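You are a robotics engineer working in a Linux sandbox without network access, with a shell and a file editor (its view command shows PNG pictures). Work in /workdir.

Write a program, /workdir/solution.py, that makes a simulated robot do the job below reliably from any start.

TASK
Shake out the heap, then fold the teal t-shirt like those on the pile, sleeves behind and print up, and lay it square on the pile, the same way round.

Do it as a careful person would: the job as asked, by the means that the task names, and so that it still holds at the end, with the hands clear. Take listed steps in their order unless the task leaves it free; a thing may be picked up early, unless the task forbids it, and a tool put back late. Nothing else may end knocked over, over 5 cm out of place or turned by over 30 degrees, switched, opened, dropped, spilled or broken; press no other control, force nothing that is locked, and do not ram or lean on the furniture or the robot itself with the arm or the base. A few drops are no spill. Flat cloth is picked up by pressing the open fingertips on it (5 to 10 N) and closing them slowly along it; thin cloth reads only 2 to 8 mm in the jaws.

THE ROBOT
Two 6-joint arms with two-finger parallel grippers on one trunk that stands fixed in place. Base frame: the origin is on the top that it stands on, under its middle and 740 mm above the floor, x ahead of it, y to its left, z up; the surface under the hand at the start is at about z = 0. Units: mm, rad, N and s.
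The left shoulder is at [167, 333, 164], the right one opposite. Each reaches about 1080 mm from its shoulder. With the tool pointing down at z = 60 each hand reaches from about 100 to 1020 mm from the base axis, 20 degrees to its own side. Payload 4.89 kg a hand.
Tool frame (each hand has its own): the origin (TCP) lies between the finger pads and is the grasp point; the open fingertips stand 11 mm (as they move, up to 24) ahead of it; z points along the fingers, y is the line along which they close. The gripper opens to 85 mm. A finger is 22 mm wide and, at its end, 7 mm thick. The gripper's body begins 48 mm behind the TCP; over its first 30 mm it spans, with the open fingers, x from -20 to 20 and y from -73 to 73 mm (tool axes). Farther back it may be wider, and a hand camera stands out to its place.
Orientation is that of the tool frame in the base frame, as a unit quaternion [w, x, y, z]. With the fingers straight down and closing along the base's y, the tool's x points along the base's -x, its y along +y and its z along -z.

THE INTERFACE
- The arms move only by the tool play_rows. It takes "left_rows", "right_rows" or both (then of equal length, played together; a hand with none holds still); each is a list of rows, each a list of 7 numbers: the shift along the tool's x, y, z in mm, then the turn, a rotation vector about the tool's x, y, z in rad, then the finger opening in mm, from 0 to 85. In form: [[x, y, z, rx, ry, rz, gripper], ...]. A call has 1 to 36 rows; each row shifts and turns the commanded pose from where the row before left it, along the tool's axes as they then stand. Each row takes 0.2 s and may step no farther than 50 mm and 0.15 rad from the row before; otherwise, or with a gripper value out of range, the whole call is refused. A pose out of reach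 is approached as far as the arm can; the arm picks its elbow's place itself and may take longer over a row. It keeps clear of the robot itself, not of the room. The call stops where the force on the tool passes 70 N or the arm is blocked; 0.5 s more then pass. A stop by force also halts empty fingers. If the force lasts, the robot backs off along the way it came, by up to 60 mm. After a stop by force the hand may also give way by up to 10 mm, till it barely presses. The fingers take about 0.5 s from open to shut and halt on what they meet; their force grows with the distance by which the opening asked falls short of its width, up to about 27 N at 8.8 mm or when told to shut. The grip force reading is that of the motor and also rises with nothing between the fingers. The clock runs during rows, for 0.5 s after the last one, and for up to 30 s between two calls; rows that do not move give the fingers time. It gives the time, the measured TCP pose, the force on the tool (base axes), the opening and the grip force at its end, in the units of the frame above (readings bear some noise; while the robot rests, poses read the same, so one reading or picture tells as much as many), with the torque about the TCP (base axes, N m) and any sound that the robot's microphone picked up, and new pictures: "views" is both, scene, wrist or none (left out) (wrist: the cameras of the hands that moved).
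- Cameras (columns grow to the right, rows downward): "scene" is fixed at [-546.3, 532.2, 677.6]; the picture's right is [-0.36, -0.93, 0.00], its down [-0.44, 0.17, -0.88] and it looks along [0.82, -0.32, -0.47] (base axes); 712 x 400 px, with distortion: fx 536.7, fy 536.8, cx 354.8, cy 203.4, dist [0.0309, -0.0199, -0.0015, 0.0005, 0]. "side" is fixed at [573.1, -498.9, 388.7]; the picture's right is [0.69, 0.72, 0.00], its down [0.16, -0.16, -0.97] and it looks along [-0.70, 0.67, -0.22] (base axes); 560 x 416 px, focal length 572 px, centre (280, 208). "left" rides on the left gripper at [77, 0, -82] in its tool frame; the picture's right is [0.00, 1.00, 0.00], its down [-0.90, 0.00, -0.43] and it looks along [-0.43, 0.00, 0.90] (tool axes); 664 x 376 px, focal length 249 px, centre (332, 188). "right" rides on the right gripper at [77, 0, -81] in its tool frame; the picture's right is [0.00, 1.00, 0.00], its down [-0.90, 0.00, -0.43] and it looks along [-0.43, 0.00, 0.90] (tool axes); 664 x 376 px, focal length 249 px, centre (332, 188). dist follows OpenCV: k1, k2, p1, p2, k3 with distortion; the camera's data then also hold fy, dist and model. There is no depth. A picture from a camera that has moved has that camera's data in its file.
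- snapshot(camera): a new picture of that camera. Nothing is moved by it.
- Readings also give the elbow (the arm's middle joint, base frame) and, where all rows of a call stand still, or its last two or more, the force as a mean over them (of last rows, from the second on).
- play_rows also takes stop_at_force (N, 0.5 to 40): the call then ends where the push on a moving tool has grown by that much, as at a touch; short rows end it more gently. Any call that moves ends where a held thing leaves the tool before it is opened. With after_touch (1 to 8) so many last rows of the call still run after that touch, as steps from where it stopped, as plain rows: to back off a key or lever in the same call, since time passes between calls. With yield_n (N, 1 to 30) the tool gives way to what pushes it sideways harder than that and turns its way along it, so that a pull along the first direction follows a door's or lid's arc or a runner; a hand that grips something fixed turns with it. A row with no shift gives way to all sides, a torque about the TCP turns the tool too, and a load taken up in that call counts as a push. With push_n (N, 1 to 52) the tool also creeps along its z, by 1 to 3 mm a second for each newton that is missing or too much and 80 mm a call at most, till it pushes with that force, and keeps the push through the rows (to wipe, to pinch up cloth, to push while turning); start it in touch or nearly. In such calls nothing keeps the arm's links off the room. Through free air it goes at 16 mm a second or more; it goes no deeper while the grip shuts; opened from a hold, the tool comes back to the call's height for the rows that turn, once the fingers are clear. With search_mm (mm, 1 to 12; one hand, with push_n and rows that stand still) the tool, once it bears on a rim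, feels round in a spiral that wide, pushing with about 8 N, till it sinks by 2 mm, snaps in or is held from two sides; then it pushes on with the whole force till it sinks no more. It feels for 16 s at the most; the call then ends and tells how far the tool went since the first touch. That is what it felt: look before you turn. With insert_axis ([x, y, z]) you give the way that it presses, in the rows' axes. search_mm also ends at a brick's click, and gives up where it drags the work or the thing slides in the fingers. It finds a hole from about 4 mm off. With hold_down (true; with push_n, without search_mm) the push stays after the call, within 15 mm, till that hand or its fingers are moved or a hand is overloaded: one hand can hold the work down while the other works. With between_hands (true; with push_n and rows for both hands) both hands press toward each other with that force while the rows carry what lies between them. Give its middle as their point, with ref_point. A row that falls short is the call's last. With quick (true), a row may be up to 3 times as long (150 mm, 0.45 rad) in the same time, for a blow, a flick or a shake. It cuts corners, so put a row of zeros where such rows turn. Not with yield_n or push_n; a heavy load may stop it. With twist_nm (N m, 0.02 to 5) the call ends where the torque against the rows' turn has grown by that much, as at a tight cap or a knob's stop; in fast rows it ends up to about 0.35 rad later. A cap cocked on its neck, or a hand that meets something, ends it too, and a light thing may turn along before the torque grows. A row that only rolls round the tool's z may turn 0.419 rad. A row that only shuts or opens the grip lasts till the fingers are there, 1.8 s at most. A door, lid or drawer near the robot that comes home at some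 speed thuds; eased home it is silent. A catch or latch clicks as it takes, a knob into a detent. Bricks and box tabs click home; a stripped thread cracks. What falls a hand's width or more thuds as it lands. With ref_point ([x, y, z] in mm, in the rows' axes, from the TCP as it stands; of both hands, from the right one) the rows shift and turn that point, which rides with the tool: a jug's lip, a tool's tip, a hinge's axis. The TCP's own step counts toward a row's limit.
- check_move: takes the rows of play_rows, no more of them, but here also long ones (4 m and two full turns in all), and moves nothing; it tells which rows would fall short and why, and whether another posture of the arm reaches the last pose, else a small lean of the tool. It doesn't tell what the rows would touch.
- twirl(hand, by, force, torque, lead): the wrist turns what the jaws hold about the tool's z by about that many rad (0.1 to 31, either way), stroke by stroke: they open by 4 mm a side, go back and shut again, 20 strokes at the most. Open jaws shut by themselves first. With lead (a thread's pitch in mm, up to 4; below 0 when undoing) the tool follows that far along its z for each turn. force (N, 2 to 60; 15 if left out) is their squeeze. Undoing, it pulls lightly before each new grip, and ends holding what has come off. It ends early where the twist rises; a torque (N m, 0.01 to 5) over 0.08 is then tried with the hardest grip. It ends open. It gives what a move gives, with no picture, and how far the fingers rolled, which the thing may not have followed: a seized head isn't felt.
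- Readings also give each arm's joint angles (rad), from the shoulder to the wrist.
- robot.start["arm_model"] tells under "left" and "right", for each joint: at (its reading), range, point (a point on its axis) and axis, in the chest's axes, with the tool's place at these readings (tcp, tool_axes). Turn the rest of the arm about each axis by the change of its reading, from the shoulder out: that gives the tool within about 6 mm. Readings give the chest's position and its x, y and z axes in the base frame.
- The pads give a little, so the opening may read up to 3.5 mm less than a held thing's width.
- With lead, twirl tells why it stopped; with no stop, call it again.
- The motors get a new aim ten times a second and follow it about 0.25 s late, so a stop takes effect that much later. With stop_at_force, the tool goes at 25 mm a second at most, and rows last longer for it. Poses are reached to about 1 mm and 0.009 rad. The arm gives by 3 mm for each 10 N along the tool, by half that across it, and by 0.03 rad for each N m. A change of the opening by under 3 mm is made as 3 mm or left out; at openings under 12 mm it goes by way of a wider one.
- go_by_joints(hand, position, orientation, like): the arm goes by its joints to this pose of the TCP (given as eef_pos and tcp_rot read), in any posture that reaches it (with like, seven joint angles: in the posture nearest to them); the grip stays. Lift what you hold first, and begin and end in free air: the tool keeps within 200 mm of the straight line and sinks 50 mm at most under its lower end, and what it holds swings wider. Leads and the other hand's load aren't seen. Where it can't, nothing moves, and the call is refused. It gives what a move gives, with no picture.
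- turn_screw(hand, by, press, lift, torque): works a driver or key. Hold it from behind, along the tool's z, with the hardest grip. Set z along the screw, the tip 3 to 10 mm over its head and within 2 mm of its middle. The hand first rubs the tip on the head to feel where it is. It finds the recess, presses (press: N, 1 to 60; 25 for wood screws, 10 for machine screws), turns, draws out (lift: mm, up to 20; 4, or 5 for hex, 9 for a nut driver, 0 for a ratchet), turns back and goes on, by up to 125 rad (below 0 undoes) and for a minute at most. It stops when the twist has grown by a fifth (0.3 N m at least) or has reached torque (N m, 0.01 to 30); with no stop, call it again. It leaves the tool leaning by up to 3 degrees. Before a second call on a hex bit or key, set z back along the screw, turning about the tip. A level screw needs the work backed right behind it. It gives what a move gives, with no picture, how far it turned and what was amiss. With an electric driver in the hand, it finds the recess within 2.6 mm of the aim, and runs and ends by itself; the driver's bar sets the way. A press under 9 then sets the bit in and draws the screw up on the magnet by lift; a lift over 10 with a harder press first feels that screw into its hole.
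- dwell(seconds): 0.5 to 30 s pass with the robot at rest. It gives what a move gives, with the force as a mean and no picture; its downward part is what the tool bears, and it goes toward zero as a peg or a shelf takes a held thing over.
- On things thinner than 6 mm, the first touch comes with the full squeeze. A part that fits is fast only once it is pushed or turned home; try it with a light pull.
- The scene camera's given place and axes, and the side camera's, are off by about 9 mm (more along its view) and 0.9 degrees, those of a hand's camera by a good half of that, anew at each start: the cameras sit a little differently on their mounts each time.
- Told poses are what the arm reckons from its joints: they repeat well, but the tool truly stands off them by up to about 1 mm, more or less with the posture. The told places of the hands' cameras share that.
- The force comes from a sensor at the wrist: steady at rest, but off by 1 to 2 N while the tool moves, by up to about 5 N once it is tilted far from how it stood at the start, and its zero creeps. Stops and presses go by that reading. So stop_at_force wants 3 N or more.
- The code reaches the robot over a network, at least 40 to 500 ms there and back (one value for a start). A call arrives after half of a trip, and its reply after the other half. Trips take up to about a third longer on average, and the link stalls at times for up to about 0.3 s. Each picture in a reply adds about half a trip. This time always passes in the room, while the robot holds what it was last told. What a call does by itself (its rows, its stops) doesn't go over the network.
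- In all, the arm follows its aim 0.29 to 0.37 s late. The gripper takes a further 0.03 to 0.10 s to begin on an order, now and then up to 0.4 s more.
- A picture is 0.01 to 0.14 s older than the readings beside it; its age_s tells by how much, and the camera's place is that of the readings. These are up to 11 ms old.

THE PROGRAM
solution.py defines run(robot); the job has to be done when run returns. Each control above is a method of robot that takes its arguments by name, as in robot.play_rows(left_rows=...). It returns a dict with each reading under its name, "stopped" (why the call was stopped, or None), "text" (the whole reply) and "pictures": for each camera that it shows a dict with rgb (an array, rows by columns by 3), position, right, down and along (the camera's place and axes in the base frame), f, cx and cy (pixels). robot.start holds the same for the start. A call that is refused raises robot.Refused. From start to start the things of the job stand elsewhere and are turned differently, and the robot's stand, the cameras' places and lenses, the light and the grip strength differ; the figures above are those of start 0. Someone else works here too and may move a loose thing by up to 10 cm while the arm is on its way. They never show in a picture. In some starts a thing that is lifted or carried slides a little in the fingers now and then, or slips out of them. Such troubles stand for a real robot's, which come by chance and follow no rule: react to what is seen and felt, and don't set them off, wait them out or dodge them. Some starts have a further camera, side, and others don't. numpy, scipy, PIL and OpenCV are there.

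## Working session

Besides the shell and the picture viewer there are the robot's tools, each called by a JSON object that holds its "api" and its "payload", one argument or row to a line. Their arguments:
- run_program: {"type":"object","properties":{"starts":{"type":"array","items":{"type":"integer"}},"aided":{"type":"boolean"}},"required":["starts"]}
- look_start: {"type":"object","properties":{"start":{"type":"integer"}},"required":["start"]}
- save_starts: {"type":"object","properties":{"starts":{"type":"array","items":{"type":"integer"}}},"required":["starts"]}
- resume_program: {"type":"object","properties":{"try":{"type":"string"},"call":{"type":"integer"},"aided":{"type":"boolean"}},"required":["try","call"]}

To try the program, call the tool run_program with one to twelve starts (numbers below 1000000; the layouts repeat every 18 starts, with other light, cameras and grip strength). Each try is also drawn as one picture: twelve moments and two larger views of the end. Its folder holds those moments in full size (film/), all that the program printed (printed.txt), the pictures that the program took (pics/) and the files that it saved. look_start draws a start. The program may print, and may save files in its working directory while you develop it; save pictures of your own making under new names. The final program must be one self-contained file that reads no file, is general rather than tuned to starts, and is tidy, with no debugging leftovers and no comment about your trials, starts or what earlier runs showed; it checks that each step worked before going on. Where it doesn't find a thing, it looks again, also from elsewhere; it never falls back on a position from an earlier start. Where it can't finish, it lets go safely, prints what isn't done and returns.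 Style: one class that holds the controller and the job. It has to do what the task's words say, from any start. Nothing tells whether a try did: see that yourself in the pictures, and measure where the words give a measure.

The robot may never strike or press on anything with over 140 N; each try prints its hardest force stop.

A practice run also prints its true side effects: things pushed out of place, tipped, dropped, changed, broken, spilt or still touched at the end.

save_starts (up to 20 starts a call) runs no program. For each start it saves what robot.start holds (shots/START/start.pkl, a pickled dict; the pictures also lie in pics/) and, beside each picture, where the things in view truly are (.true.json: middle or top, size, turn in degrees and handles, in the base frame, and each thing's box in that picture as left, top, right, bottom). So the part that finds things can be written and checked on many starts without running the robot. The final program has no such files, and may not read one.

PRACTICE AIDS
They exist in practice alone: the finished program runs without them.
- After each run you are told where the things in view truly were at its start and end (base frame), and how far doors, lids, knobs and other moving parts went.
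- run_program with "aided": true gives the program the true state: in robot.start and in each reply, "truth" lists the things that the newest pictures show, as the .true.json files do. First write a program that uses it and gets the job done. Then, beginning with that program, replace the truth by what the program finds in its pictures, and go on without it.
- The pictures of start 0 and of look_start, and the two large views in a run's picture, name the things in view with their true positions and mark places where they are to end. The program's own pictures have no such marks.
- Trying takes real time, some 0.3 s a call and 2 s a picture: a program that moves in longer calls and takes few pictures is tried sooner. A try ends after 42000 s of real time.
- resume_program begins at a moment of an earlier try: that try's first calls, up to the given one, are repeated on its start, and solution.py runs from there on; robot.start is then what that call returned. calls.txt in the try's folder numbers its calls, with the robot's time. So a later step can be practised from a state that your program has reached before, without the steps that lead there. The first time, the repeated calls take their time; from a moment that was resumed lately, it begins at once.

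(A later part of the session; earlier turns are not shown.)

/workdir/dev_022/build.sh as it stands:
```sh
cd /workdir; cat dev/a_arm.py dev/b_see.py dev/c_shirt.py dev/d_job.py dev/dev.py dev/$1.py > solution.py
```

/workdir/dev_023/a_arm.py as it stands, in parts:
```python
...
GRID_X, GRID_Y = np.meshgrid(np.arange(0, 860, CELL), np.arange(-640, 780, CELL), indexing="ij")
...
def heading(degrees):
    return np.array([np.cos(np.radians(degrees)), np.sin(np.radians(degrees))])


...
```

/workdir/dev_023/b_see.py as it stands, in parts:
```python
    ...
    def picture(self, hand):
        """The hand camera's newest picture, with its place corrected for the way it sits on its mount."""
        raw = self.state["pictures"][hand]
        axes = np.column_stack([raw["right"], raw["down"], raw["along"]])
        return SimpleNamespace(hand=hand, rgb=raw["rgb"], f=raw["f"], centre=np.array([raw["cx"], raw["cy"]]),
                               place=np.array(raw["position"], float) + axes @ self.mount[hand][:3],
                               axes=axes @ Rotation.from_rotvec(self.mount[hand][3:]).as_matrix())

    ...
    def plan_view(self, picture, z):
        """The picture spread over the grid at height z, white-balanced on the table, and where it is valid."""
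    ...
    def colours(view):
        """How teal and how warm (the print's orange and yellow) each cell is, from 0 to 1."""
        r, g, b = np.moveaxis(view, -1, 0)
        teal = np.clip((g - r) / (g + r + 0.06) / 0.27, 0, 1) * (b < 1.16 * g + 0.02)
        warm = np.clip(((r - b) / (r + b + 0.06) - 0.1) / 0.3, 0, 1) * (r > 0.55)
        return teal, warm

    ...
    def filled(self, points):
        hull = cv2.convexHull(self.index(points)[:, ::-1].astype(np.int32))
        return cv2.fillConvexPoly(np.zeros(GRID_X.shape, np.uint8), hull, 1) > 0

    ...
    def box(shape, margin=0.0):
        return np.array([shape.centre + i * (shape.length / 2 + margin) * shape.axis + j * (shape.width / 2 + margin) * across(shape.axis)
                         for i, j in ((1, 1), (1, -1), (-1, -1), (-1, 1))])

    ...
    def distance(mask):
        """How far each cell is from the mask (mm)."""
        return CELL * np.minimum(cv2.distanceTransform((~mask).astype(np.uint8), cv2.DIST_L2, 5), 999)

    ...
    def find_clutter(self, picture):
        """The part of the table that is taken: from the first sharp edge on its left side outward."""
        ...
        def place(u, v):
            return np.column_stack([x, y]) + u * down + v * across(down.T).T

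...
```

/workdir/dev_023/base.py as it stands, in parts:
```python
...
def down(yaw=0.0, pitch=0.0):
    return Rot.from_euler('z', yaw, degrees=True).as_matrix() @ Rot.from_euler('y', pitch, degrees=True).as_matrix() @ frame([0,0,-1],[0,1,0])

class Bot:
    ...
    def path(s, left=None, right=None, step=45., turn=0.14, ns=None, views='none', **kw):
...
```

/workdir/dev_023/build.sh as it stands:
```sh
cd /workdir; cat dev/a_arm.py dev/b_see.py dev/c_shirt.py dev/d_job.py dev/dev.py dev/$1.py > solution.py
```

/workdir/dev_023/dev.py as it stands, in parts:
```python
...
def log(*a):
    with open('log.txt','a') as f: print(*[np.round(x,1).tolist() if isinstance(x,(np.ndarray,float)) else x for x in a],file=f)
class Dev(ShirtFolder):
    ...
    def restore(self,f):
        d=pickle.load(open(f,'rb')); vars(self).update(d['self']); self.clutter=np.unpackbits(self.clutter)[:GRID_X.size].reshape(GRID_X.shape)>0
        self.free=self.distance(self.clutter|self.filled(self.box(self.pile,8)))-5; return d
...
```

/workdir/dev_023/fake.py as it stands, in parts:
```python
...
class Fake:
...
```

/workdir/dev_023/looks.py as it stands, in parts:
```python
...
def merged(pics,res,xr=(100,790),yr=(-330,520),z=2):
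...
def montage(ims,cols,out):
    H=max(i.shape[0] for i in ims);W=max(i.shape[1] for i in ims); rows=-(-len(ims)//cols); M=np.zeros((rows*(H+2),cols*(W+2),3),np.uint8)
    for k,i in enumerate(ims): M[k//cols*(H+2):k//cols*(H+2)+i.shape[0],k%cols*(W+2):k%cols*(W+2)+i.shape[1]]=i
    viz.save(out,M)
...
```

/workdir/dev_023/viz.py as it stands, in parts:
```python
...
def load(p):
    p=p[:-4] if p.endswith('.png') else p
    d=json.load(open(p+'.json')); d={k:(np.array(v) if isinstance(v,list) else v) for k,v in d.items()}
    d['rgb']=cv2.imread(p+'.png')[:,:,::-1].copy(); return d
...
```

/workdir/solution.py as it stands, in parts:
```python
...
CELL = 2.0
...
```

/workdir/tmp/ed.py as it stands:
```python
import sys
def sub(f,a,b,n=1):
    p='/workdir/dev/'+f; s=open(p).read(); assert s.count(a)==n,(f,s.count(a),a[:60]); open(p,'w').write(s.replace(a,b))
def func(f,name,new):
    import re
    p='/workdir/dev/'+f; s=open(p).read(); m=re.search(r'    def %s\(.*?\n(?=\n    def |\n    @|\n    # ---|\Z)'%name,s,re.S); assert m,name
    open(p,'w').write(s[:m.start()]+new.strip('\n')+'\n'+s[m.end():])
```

View /workdir/tmp/m.png

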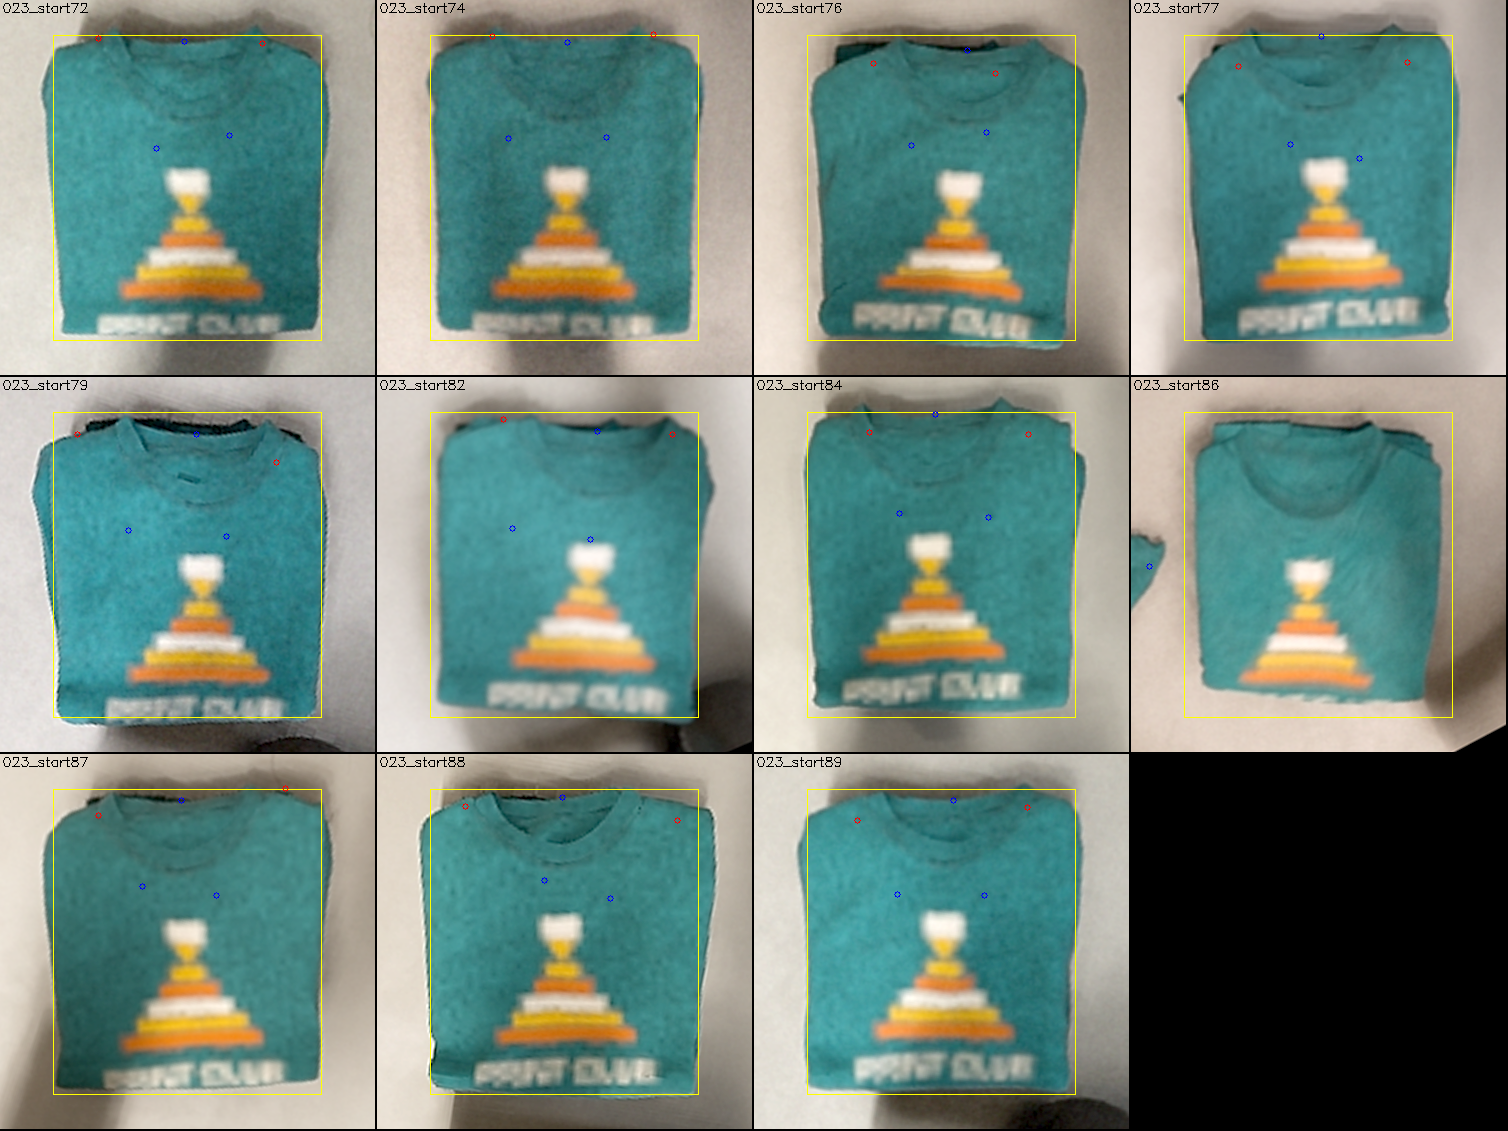

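```bash
cd /workdir && cat dev/looks.py | head -50; PAD=1 XR="(60,790)" YR="(-330,500)" python3 dev/looks.py tmp/m.png 6 3.0 runs/023_start75 && grep -E '^(TROUBLE|flap|hem|misfit|dump|run|NOT)' runs/023_start75/log.txt | cut -c1-200
```

```text
"""usage: looks.py out cols res rundir[:k,k] ...   montage of merged plan views of the dumped looks"""
import sys, glob, pickle, numpy as np, cv2, os
sys.path.insert(0,'/workdir/dev')
import viz
def merged(pics,res,xr=(100,790),yr=(-330,520),z=2):
    xs=np.arange(xr[1],xr[0],-res); ys=np.arange(yr[1],yr[0],-res)
    X,Y=np.meshgrid(xs,ys,indexing='ij'); P=np.stack([X,Y,np.full_like(X,z)],-1)
    best=np.full(X.shape,1e9); out=np.zeros(X.shape+(3,),np.float32)
    for c in pics:
        d=P-c['position']; dep=np.maximum(d@c['along'],1); u=d@c['right']/dep; v=d@c['down']/dep
        col=c['cx']+c['f']*u-.5; row=c['cy']+c['f']*v-.5
        H,W=c['rgb'].shape[:2]
        valid=(col>0)&(col<W-1)&(row>0)&(row<H-1)&((v<0.13)|((np.abs(u)<0.27)&(v<0.62))|(v<0.13+0.62*(np.abs(u)-0.62)))
        im=cv2.remap(c['rgb'].astype('f4'),col.astype('f4'),row.astype('f4'),cv2.INTER_CUBIC)
        s=im[valid&(X>150)&(X<720)][::5]; g=s[np.ptp(s,axis=1)<0.3*s.max(1)]; im=im/np.median(g if len(g)>100 else s,axis=0)*170
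        cost=np.where(valid,np.linalg.norm(d,axis=-1),1e8); m=cost<best; out[m]=im[m]; best=np.minimum(best,cost)
    out[best>=1e8]*=0.3
    return (255*(out.clip(0,255)/255)**0.7).astype(np.uint8),(lambda p:(int((yr[1]-p[1])/res),int((xr[1]-p[0])/res)))
def tile(f,res,**k):
    d=pickle.load(open(f,'rb')); im,px=merged(d['pics'],res,**k); im=im.copy()
    for t in d.get('truth') or []:
        if t['name']=='teal t-shirt':
            for i,c in enumerate(t['own_corners']): cv2.circle(im,px(c),3,(255,0,0) if i<2 else (0,0,255),1)
            cv2.circle(im,px(t['neck']),3,(255,0,255),1)
    for p in d.get('marks',[]): cv2.drawMarker(im,px(p),(255,255,0),cv2.MARKER_CROSS,7)
    for l in d.get('lines',[]): cv2.polylines(im,[np.array([px(p) for p in l])],True,(255,255,0),1)
    cv2.putText(im,f.split('/')[-2][4:].replace('start','s')+':'+f[-6:-4]+' #%d'%d['call']+' '+d.get('label',''),(2,12),0,0.42,(0,0,0),1)
    return im
def montage(ims,cols,out):
    H=max(i.shape[0] for i in ims);W=max(i.shape[1] for i in ims); rows=-(-len(ims)//cols); M=np.zeros((rows*(H+2),cols*(W+2),3),np.uint8)
    for k,i in enumerate(ims): M[k//cols*(H+2):k//cols*(H+2)+i.shape[0],k%cols*(W+2):k%cols*(W+2)+i.shape[1]]=i
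    viz.save(out,M)
if __name__=='__main__':
    out,cols,res=sys.argv[1],int(sys.argv[2]),float(sys.argv[3]); ims=[]
    kw={}
    if os.environ.get('XR'): kw['xr']=eval(os.environ['XR'])
    if os.environ.get('YR'): kw['yr']=eval(os.environ['YR'])
    for a in sys.argv[4:]:
        r,_,ks=a.partition(':'); fs=sorted(glob.glob(r+'/look*.pkl'))
        if ks: fs=[fs[int(k)-1] if int(k)>0 else fs[int(k)] for k in ks.split(',') if abs(int(k))<=len(fs)]
        ims+=[tile(f,res,**kw) for f in fs]
        if os.environ.get('PAD'): ims+=[np.zeros((2,2,3),np.uint8)]*(-len(fs)%cols)
    montage(ims,cols,out)
dump 1 
hem None
TROUBLE stopped in row 4 (left hand): the held thing left the tool; the commanded pose is now the measured one
dump 2 shake!
hem None
dump 3 shake
hem None
run 510 of 470  w0 t70 z43,43
dump 4 open
hem None
run 510 of 470  w0 t70 z43,43
dump 5 open
hem None
run 512 of 470  w0 t70 z43,43
dump 6 open
hem (23, [820.0, 36.0], 178)
misfit [] 35972.0 21060.0 40.0
flap ([0.21, 0.1], [[111.0, 104.0], [118.0, -96.0], [185.0, 107.0], [195.0, -93.0]]) up True
NOT PERMITTED
NOT PERMITTED
NOT PERMITTED
NOT PERMITTED
NOT PERMITTED
NOT PERMITTED
NOT PERMITTED
NOT PERMITTED
run 410 of 365  w0 t70 z43,43
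dump 7 cuffs
hem (10, [398.0, -270.0], 93)
misfit [] 55468.0 35392.0 232.0
flap ([0.01, 0.08], [[184.0, 94.0], [146.0, -106.0], [356.0, 62.0], [257.0, -139.0]]) up False
run 409 of 365  w0 t70 z43,80
dump 8 cuffs
hem (24, [714.0, 39.0], 179)
misfit [] 32936.0 17496.0 72.0
flap ([0.16, 0.07], [[116.0, 138.0], [79.0, -59.0], [145.0, 131.0], [153.0, -74.0]]) up True
TROUBLE the fingers hold no cloth
dump 9 unfold!
hem (27, [716.0, 43.0], 179)
misfit [] 30036.0 15504.0 0.0
flap ([0.18, 0.03], [[116.0, 142.0], [74.0, -53.0], [149.0, 132.0], [145.0, -71.0]]) up True
dump 10 unfold
hem (18, [757.0, 30.0], 173)
misfit [] 16544.0 7712.0 0.0
flap None up True
NOT PERMITTED
NOT PERMITTED
NOT PERMITTED
NOT PERMITTED
NOT PERMITTED
NOT PERMITTED
NOT PERMITTED
NOT PERMITTED
run 410 of 365  w0 t70 z43,43
dump 11 cuffs
hem (12, [400.0, -265.0], 94)
misfit [] 53444.0 34116.0 152.0
flap ([0.0, 0.11], [[183.0, 97.0], [139.0, -103.0], [352.0, 60.0], [224.0, -140.0]]) up False
run 409 of 365  w0 t70 z43,80
dump 12 cuffs
hem (22, [711.0, 42.0], 179)
misfit [] 37260.0 22240.0 0.0
flap ([0.07, 0.02], [[110.0, 136.0], [111.0, -67.0], [142.0, 161.0], [224.0, -56.0]]) up True
NOT PERMITTED
NOT PERMITTED
NOT PERMITTED
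NOT PERMITTED
NOT PERMITTED
NOT PERMITTED
NOT PERMITTED
NOT PERMITTED
run 410 of 365  w0 t70 z43,43
dump 13 cuffs
hem (11, [400.0, -270.0], 94)
misfit [] 55916.0 35356.0 108.0
flap ([0.02, 0.14], [[188.0, 95.0], [145.0, -105.0], [355.0, 58.0], [227.0, -143.0]]) up False
NOT PERMITTED
NOT PERMITTED
run 410 of 365  w0 t70 z43,43
dump 14 cuffs
hem (12, [399.0, -244.0], 93)
misfit [] 49020.0 31700.0 4.0
flap ([0.1, 0.14], [[158.0, 96.0], [136.0, -104.0], [253.0, 78.0], [226.0, -122.0]]) up False
run 510 of 470  w0 t70 z43,43
dump 15 diag
hem (21, [459.0, -220.0], 83)
misfit [] 42040.0 24640.0 12.0
flap ([0.12, 0.14], [[115.0, 121.0], [135.0, -81.0], [178.0, 145.0], [214.0, -58.0]]) up False
run 515 of 470  w0 t70 z43,43
dump 16 diag
hem None
misfit [] 59972.0 41712.0 196.0
run 408 of 365  w0 t70 z43,80
dump 17 cuffs
hem (17, [691.0, 63.0], 178)
misfit [] 38744.0 24816.0 0.0
flap ([0.1, 0.17], [[112.0, 134.0], [120.0, -68.0], [190.0, 150.0], [220.0, -54.0]]) up True
dump 18 unfold
hem (25, [710.0, 74.0], -179)
misfit [] 4552.0 340.0 0.0
flap None up True
NOT PERMITTED
NOT PERMITTED
NOT PERMITTED
NOT PERMITTED
NOT PERMITTED
NOT PERMITTED
NOT PERMITTED
NOT PERMITTED
run 410 of 365  w0 t70 z43,43
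dump 19 cuffs
hem (15, [382.0, -244.0], 91)
misfit [] 46916.0 30832.0 12.0
flap ([0.01, 0.12], [[157.0, 85.0], [128.0, -116.0], [254.0, 58.0], [205.0, -144.0]]) up False
run 409 of 365  w0 t70 z43,80
dump 20 cuffs
hem (21, [721.0, 73.0], -179)
misfit [] 38312.0 23948.0 0.0
flap ([0.06, 0.05], [[120.0, 138.0], [122.0, -64.0], [178.0, 156.0], [228.0, -53.0]]) up True
NOT PERMITTED
NOT PERMITTED
NOT PERMITTED
NOT PERMITTED
NOT PERMITTED
NOT PERMITTED
NOT PERMITTED
NOT PERMITTED
run 410 of 365  w0 t70 z43,43
dump 21 cuffs
hem (9, [393.0, -260.0], 94)
misfit [] 53124.0 34096.0 84.0
flap ([-0.01, 0.12], [[180.0, 90.0], [136.0, -111.0], [347.0, 53.0], [224.0, -149.0]]) up False
run 409 of 365  w0 t70 z43,80
TROUBLE the shirt could not be spread out
```

View /workdir/tmp/m.png

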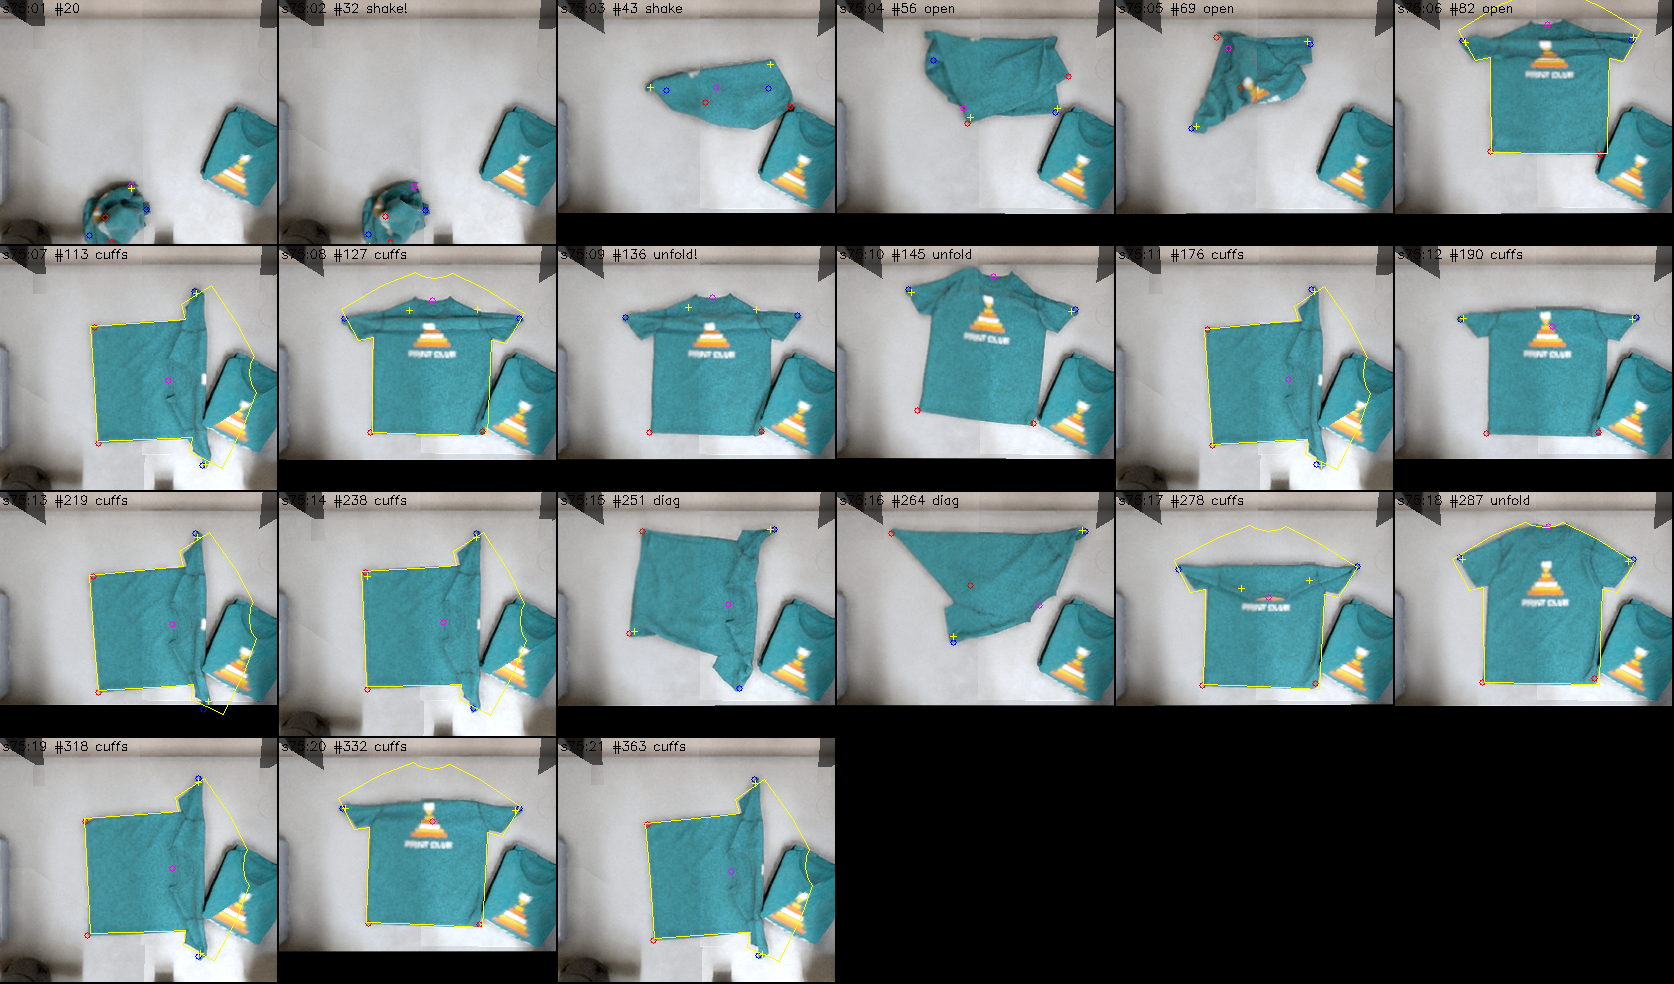

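```bash
cd /workdir && ls runs/023_start75 | head -40; sed -n 285,300p runs/023_start75/calls.txt | cut -c1-400; grep -E '^pile' runs/023_start75/log.txt; grep -c 'NOT PERM' runs/023_start*/log.txt
```

```text
calls.txt
film
film.png
log.txt
look01.pkl
look02.pkl
look03.pkl
look04.pkl
look05.pkl
look06.pkl
look07.pkl
look08.pkl
look09.pkl
look10.pkl
look11.pkl
look12.pkl
look13.pkl
look14.pkl
look15.pkl
look16.pkl
look17.pkl
look18.pkl
look19.pkl
look20.pkl
look21.pkl
pics
printed.txt
solution.py
285 424.1 s play_rows
286 424.1 s check_move
287 426.4 s play_rows
288 427.1 s check_move
289 427.2 s check_move
290 427.4 s check_move
291 427.4 s check_move
292 427.6 s check_move
293 427.7 s check_move
294 427.8 s check_move
295 427.9 s check_move
296 428.1 s check_move
297 428.1 s check_move
298 428.3 s check_move
299 428.4 s check_move
300 428.5 s check_move
pile [323.2, -233.6] -26.6 228.7 202.9 57.5 wall 730.0 site [130.0, -56.0] -32.0 middle 42.4
runs/023_start72/log.txt:2
runs/023_start74/log.txt:4
runs/023_start75/log.txt:42
runs/023_start76/log.txt:0
runs/023_start77/log.txt:0
runs/023_start79/log.txt:0
runs/023_start82/log.txt:1
runs/023_start84/log.txt:0
runs/023_start86/log.txt:0
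runs/023_start87/log.txt:0
runs/023_start88/log.txt:0
runs/023_start89/log.txt:0
```

```bash
cd /workdir && cat tmp/sites.py; ls runs/023_start75/pics | head -40
```

```text
import sys; A=sys.argv[1:]; sys.argv=['x']; sys.path.insert(0,'/workdir/tmp')
exec(open('/workdir/tmp/dry2.py').read().split("if __name__")[0])
sys.path.insert(0,'/workdir/dev'); import looks
ims=[]
for s in range(18):
    t=time.process_time(); r,J=setup(s); m=poly(J,J.world(J.site,TEMPL)); im=np.full(GRID_X.shape+(3,),220,np.uint8); im[J.free<-4]=90; im[m]=(0,150,150); im[GRID_X>J.wall]=120
    for b,R in ((J.base['left'],76),(J.base['right'],76),((0,0),45)): im[np.hypot(GRID_X-b[0],GRID_Y-b[1])<R]=0
    im=cv2.resize(im[::-1,::-1][20:,90:600],None,fx=.6,fy=.6,interpolation=cv2.INTER_AREA); cv2.putText(im,'%d %s %d f%d'%(s,J.site.top.astype(int).tolist(),round(bearing(J.site.down)),J.free[m].min()+5),(2,12),0,.45,(255,0,0),1); ims.append(im)
print(time.process_time()-t); looks.montage(ims,6,'/workdir/tmp/a.png')
000_left.json
000_left.png
000_right.json
000_right.png
000_scene.json
000_scene.png
000_side.json
000_side.png
002_left.json
002_left.png
002_right.json
002_right.png
004_left.json
004_left.png
004_right.json
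004_right.png
006_left.json
006_left.png
006_right.json
006_right.png
009_left.json
009_left.png
009_right.json
009_right.png
011_left.json
011_left.png
011_right.json
011_right.png
014_left.json
014_left.png
014_right.json
014_right.png
017_left.json
017_left.png
017_right.json
017_right.png
019_left.json
019_left.png
019_right.json
019_right.png
```

```bash
cd /workdir && cat > tmp/clut.py <<'E'
import sys,glob,pickle,numpy as np,cv2
sys.path.insert(0,'/workdir/dev'); import looks
GX,GY=np.meshgrid(np.arange(0,860,2.),np.arange(-640,780,2.),indexing='ij')
ims=[]
for dd in sys.argv[1:]:
    dd,_,k=dd.partition(':'); f=dd+'/look%02d.pkl'%int(k or 1); d=pickle.load(open(f,'rb')); im,px=looks.merged(d['pics'],3.0,xr=(0,800),yr=(-450,700)); im=im.copy()
    c=np.unpackbits(d['self']['clutter'])[:GX.size].reshape(GX.shape)
    for ct in cv2.findContours(c,cv2.RETR_EXTERNAL,cv2.CHAIN_APPROX_SIMPLE)[0]:
        cv2.polylines(im,[np.array([px(p) for p in ct[:,0,::-1]*2.+[0,-640]])],True,(255,0,0),1)
    s=d['self']['site']; O=np.array([(16, 0), (11, 35), (0, 55), (43, 153), (116, 274), (208, 222), (199, 178), (270, 177), (484, 173), (484, 0)], float); O=np.vstack([O,O[::-1]*[1,-1]])
    cv2.polylines(im,[np.array([px(s.top+p[0]*s.down+p[1]*np.array([-s.down[1],s.down[0]])) for p in O])],True,(255,255,0),1)
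    cv2.putText(im,dd[-11:],(2,12),0,.45,(0,0,0),1); ims.append(im)
looks.montage(ims,4,'/workdir/tmp/m.png')
E
python3 tmp/clut.py runs/023_start*
```

```text
(no output)
```

View /workdir/tmp/m.png

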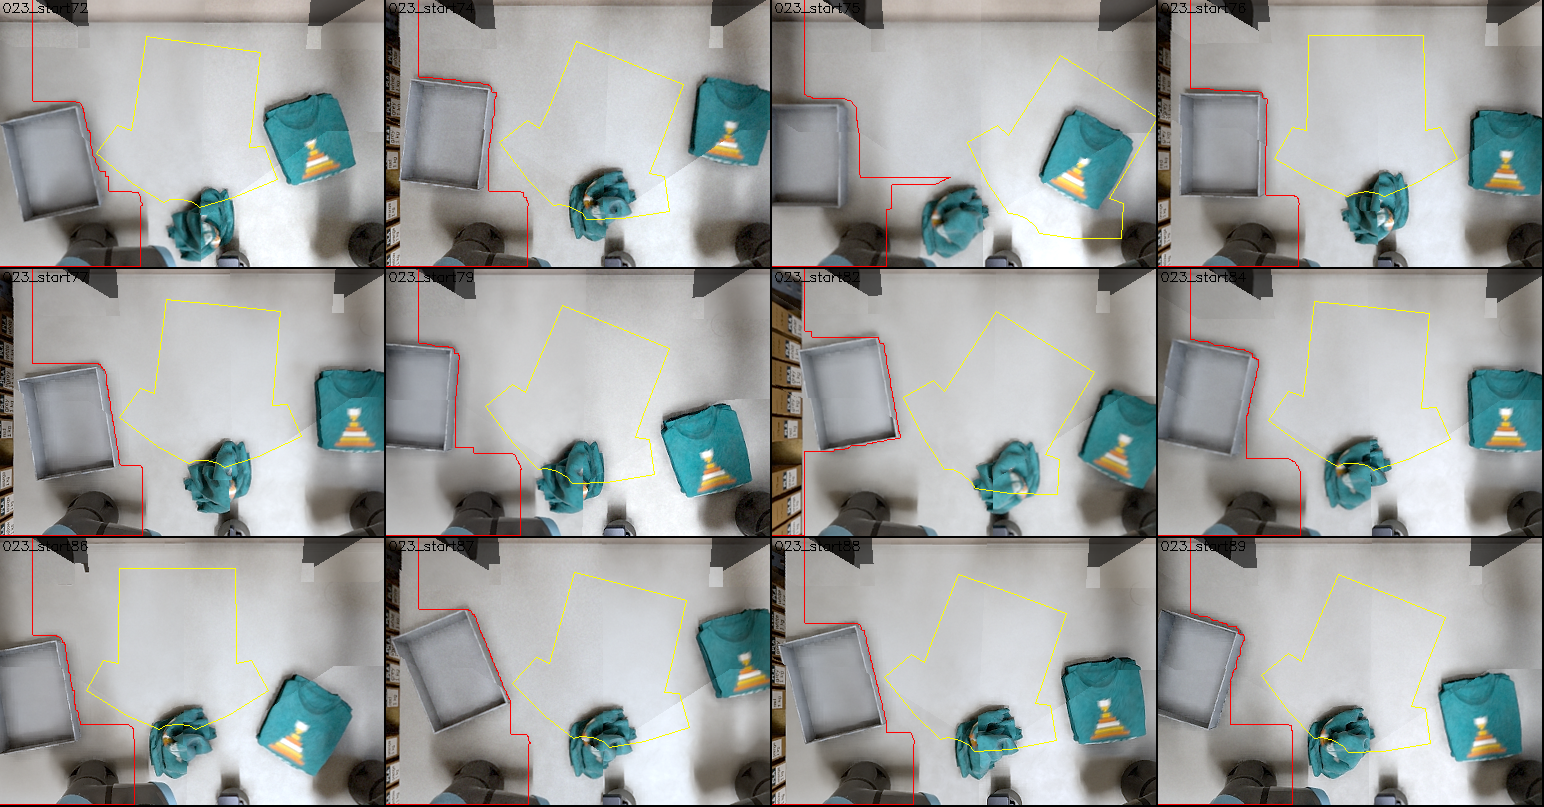

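```bash
cd /workdir && cat > tmp/clut2.py <<'E'
import sys,os,glob,pickle,json,numpy as np,cv2
from types import SimpleNamespace as NS
A=sys.argv[1:]; sys.argv=['x']; sys.path.insert(0,'/workdir/tmp')
exec(open('/workdir/tmp/dry2.py').read().split("if __name__")[0])
import looks
def load(J,dd,f):
    j=json.load(open(f[:-4]+'.json')); j['rgb']=cv2.imread(f)[...,::-1].copy(); h=f.split('_')[-1][:-4]
    J.state=dict(J.state,pictures={h:j}); return J.picture(h)
def ctl(dd):
    r=fake.Fake(0); J=Dev(r); J.restore(dd+'/look01.pkl'); return J
if __name__=='__main__':
  ims=[]
  for dd in A:
    dd='/workdir/'+dd; J=ctl(dd); fs=sorted(glob.glob(dd+'/pics/*_left.png'))
    for f in fs[6:8]:
        p=load(J,dd,f); view,valid=J.plan_view(p,55.); c=J.find_clutter(p)
        shade = cv2.GaussianBlur(np.log(view.mean(-1) + 0.05).astype(np.float32), (0, 0), 1.3); slope = np.hypot(*np.gradient(shade))
        im=(view*170).clip(0,255).astype(np.uint8); im[~valid]//=3; im[(slope>0.035)&valid]=(0,0,255); im[c^cv2.erode(c.astype(np.uint8),np.ones((3,3))).astype(bool)]=(255,0,0)
        ims.append(np.ascontiguousarray(im[::-1,::-1][30:,:400]))
  looks.montage(ims,4,'/workdir/tmp/m.png')
E
python3 tmp/clut2.py runs/023_start{75,86,74,82}
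```

```text
(no output)
```

View /workdir/tmp/m.png

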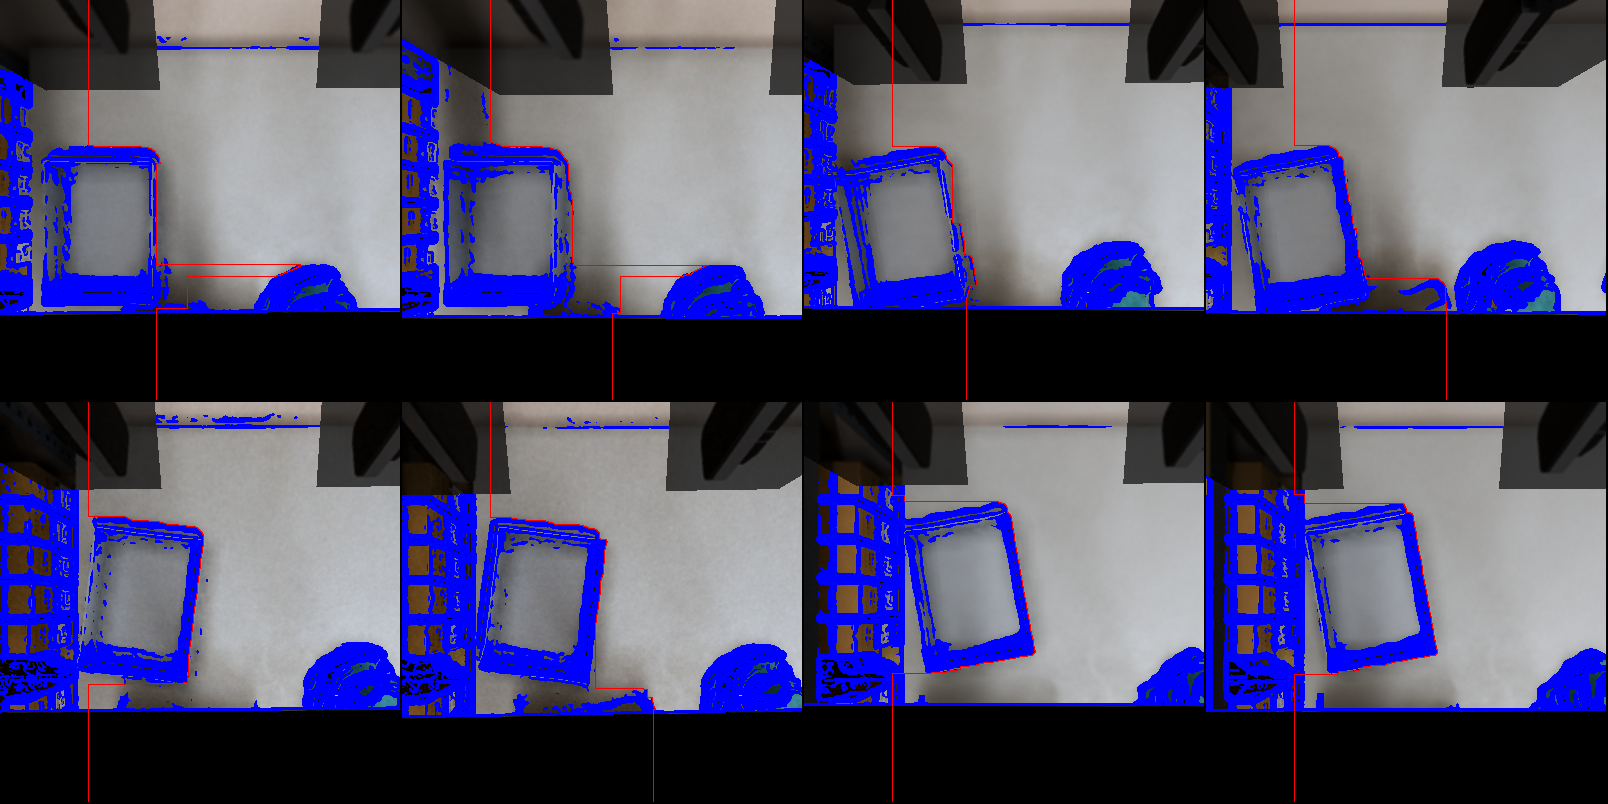

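```bash
cd /workdir && cat > tmp/clut3.py <<'E'
import sys; B=sys.argv[1:]; sys.argv=['x']; __name__='m'
exec(open('/workdir/tmp/clut2.py').read().split("\nif __name__")[0])
ims=[]
for dd in sorted(sum([glob.glob('/workdir/runs/%s_start*'%r) for r in B[0].split(',')],[])):
    s=int(dd.split('start')[1])%18
    try: J=ctl(dd)
    except Exception as e: print(dd,e); continue
    fs=sorted(glob.glob(dd+'/pics/*_left.png')); tx,ty,ta=TUBS[s]; tub=J.filled(J.box(NS(centre=np.array([tx,ty]),axis=heading(ta),length=288,width=218)))
    true=np.maximum.accumulate(tub|(GRID_Y>600),axis=1); out=[]
    for k,f in enumerate(fs[6:]):
        p=load(J,dd,f)
        if k>=2 and not(abs(p.place[2]-575)<35 and abs(p.place[0]-390)<25): continue
        if k>=2 and len(B)<2: break
        c=J.find_clutter(p); seen=J.plan_view(p,55.)[1]
        over=J.distance(true)[c&(GRID_X>215)].max(); near=GRID_Y[c&(GRID_X<215)].min(); under=J.distance(c)[tub&(GRID_X>200)&seen].max(initial=0)
        if k<2: out.append('%3d/%3d/%3d'%(over,under,near))
        else: out.append('%d'%((c&(J.distance(true)>30)&(GRID_X>250)).sum()*4))
    print(dd[-11:],*out)
E
python3 tmp/clut3.py 023 all
```

```text
023_start72  33/  4/374 112/  2/272 520 476 588 368 692 688 360 96 828 692 744 364 360 52 748 516 712
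023_start74  26/  2/602 123/  0/272 164 148 0 0 0 0 40 148 72 0 124 200 4 0 0 88 0 4 132 0 156 0
023_start75 302/  0/404 306/  0/342 3220 88 324
023_start76  26/  4/380  24/  2/276
023_start77  24/  2/342  20/  2/272 0 0 0 0 0 0 0 0 0 0 0
023_start79  26/  4/602 212/  4/294 0 0 0 0 56 0 80 80 36 0 0 0
023_start82  24/  2/602  20/  2/602 1456 36 72 72 56 72 56 72 56 64 72 56 56 80 56 72
023_start84  25/  4/602 174/  2/274
023_start86  30/  0/450 161/  2/298
023_start87  16/  4/528  79/  2/268 0 0 0 0 0 0 0 0 0 0 0 0 0 0 0 0 0 0
023_start88  18/  4/458  78/  4/272 1988 0 0 0 0 0 0 0 0 0 0 0 0 2112 1784
023_start89  28/  2/514 221/  0/298 20 0 12 48 0 36 44 20 20 8 40 36 0
```

```bash
cd /workdir && python3 - <<'E'
import sys; sys.path.insert(0,'tmp')
from ed import *
func('b_see.py','find_clutter','''
    def find_clutter(self, picture):
        """The part of the table that is taken: on its left side, from the first edge outward that is too sharp for a shadow's."""
        view, valid = self.plan_view(picture, 55.0)
        shade = np.log(view.mean(-1) + 0.25).astype(np.float32)
        slope = np.hypot(*np.gradient(cv2.GaussianBlur(shade, (0, 0), 1.3) - cv2.GaussianBlur(shade, (0, 0), 4)))
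        teal = cv2.blur(np.maximum(*self.colours(view)).astype(np.float32), (5, 5))
        cloth = self.distance((teal > 0.4) & (GRID_Y < 600)) < 30
        edges = (slope > SHARP) & (self.distance(~valid) > 12) & ~cloth & (GRID_Y > 150) & (GRID_X < self.wall - 70)
        _, labels, stats, _ = cv2.connectedComponentsWithStats(edges.astype(np.uint8))
        edges &= stats[:, 2:4].max(1)[labels] * CELL > 70
        taken = np.maximum.accumulate(edges | (GRID_Y > 600), axis=1)
        nearest = np.argmax(valid.any(1)) + 14
        taken[:nearest] = taken[nearest]
        return cv2.morphologyEx(taken.astype(np.uint8), cv2.MORPH_CLOSE, np.ones((61, 1), np.uint8)) > 0
''')
E
for t in 0.012 0.017; do sh dev/build.sh x1; echo "SHARP=$t" >> solution.py; python3 tmp/clut3.py 022,023 all; done
```

```text
022_start36  23/  0/376  94/  0/294 0 0 0 0 0 0 0 0 0 0 0 0 0
022_start37  28/  0/458 178/  0/306 0 28 0 0 0 0 16 0 0
022_start39  26/  0/446 172/  0/300 0 0 0 0 0 0 0 0 0 0 0 0 0 0
022_start40  20/  0/374  20/  0/294 0 0 0 0 0 0 0 0 0 0 0 0 0 0 0
022_start42  18/  0/602  44/  0/548 1092 968
022_start44  22/  0/602  34/  0/288 13444 11532 11360
022_start45  34/  0/546  37/  0/296 0 0 0 0 0 0 0 0 0 0 0 0
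022_start46  34/  0/568  30/  0/572 1516 1264 952
022_start49  21/  0/464 120/  0/298 0 28 44 48 40 0 0 0 56 0 148 60 56 0 0 44 0 0 18004 17312
022_start52  16/  2/428  16/  0/430 5584 0 0 0 0 0 0 0 0 0 0 0 0 0 0 0 0 0
022_start53  21/  0/602 215/  0/300 0 0 0 0 472 0 0 0 12 472 0 0 368 0 0 0 0
022_start61  42/  0/522  44/  0/310
023_start72  20/  0/384  18/  2/288 0 0 0 0 0 0 0 0 0 0 0 0 0 0 0 0 0
023_start74  22/  0/602  32/  0/288 0 0 0 108 0 0 0 0 0 0 0 0 0 0 0 0 0 0 0 0 0 0
023_start75  26/  0/446  34/  0/442 3776 8 0
023_start76  22/  0/378  18/  0/376
023_start77  24/  0/336  16/  0/334 0 0 0 0 0 0 0 0 0 0 0
023_start79  24/  0/602 206/  0/300 0 0 0 0 20 12 0 20 0 0 0 0
023_start82  34/  0/572  30/  0/574 1116 0 168 140 4 140 0 168 4 24 140 4 4 192 4 168
023_start84  22/  0/602  39/  0/288
023_start86  24/  0/442  18/  0/446
023_start87  14/  0/602  14/  0/542 0 0 0 0 0 0 800 0 0 800 800 0 0 0 0 0 0 0
023_start88  16/  0/456  14/  0/442 4988 0 0 0 0 0 0 0 0 0 0 0 0 5164 5164
023_start89  25/  0/602 219/  0/300 8 0 0 44 0 8 8 0 0 0 0 0 0
022_start36  14/  0/384  92/  0/296 0 0 0 0 0 0 0 0 0 0 0 0 0
022_start37  21/  0/480 174/  0/310 0 0 0 0 0 0 0 0 0
022_start39  24/  0/448  18/  0/468 0 0 0 0 0 0 0 0 0 0 0 0 0 0
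022_start40  17/  4/376  18/  0/376 0 0 0 0 0 0 0 0 0 0 0 0 0 0 0
022_start42  18/  2/602  16/  0/602 760 568
022_start44  22/  0/602  30/  0/550 11396 10536 10492
022_start45  18/  0/602  36/  0/304 0 0 0 0 0 0 0 0 0 0 0 0
022_start46  32/  0/570  30/  0/572 1296 792 612
022_start49  20/  0/602  21/  0/300 0 0 0 0 0 0 0 0 0 0 0 0 0 0 0 0 0 0 11404 12144
022_start52  16/  4/434  12/  2/462 5288 0 0 0 0 0 0 0 0 0 0 0 0 0 0 0 0 0
022_start53  19/  0/602   9/  2/602 0 0 0 0 0 0 0 0 0 0 0 0 0 0 0 0 0
022_start61  42/  0/524  42/  0/540
023_start72  18/  0/384  18/  4/290 0 0 0 0 0 0 0 0 0 0 0 0 0 0 0 0 0
023_start74  21/  0/602  30/  0/290 0 0 0 0 0 0 0 0 0 0 0 0 0 0 0 0 0 0 0 0 0 0
023_start75  18/  0/458  26/  6/452 912 0 0
023_start76  21/  2/380  16/  4/378
023_start77  22/  4/338  16/  2/336 0 0 0 0 0 0 0 0 0 0 0
023_start79  22/  0/602  16/  0/602 0 0 0 0 0 0 0 0 0 0 0 0
023_start82  32/  0/572  28/  0/574 820 0 28 28 0 28 0 28 4 24 28 0 0 32 0 28
023_start84  18/  2/602  38/  0/290
023_start86  19/  0/450  14/  2/448
023_start87  12/  2/602  12/  2/602 0 0 0 0 0 0 0 0 0 0 292 0 0 0 0 0 0 0
023_start88  16/  2/458  12/  0/466 4644 0 0 0 0 0 0 0 0 0 0 0 0 4812 4828
023_start89  21/  0/602  19/  0/602 0 0 0 0 0 0 0 0 0 0 0 0 0
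```

```bash
cd /workdir && cat > tmp/clut4.py <<'E'
import sys; B=sys.argv[1:]; sys.argv=['x']; __name__='m'
exec(open('/workdir/tmp/clut2.py').read().split("\nif __name__")[0])
ims=[]
for a in B:
    dd,k=a.split(':'); dd='/workdir/runs/'+dd; J=ctl(dd); fs=sorted(glob.glob(dd+'/pics/*_left.png'))[6:]
    ps=[load(J,dd,f) for f in fs]; ps=[p for i,p in enumerate(ps) if i<2 or (abs(p.place[2]-575)<35 and abs(p.place[0]-390)<25)]
    p=ps[int(k)]; view,valid=J.plan_view(p,55.); c=J.find_clutter(p); print(p.place)
    shade = np.log(view.mean(-1) + 0.25).astype(np.float32)
    slope = np.hypot(*np.gradient(cv2.GaussianBlur(shade, (0, 0), 1.3) - cv2.GaussianBlur(shade, (0, 0), 4)))
    im=(view*170).clip(0,255).astype(np.uint8); im[~valid]//=3; im[(slope>SHARP)&valid]=(0,0,255); im[c^cv2.erode(c.astype(np.uint8),np.ones((3,3))).astype(bool)]=(255,0,0)
    ims.append(np.ascontiguousarray(im[::-1,::-1][30:,:400]))
looks.montage(ims,4,'/workdir/tmp/m.png')
E
python3 tmp/clut4.py 022_start37:1 022_start36:1 023_start88:2 022_start49:-1 022_start52:2 023_start75:2 023_start82:2 023_start75:1
```

```text
[387.41939928 493.53612724 600.92524289]
[377.02352713 430.42445638 600.87179096]
[392.70839478  76.50468004 541.70656825]
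[399.02956067 -21.00023597 542.75428113]
[391.54785922  70.26145029 541.63361698]
[393.51205827 128.71309062 546.23113473]
[374.93312467  18.65345833 540.64187212]
[374.07686378 201.99738669 611.20502893]
```

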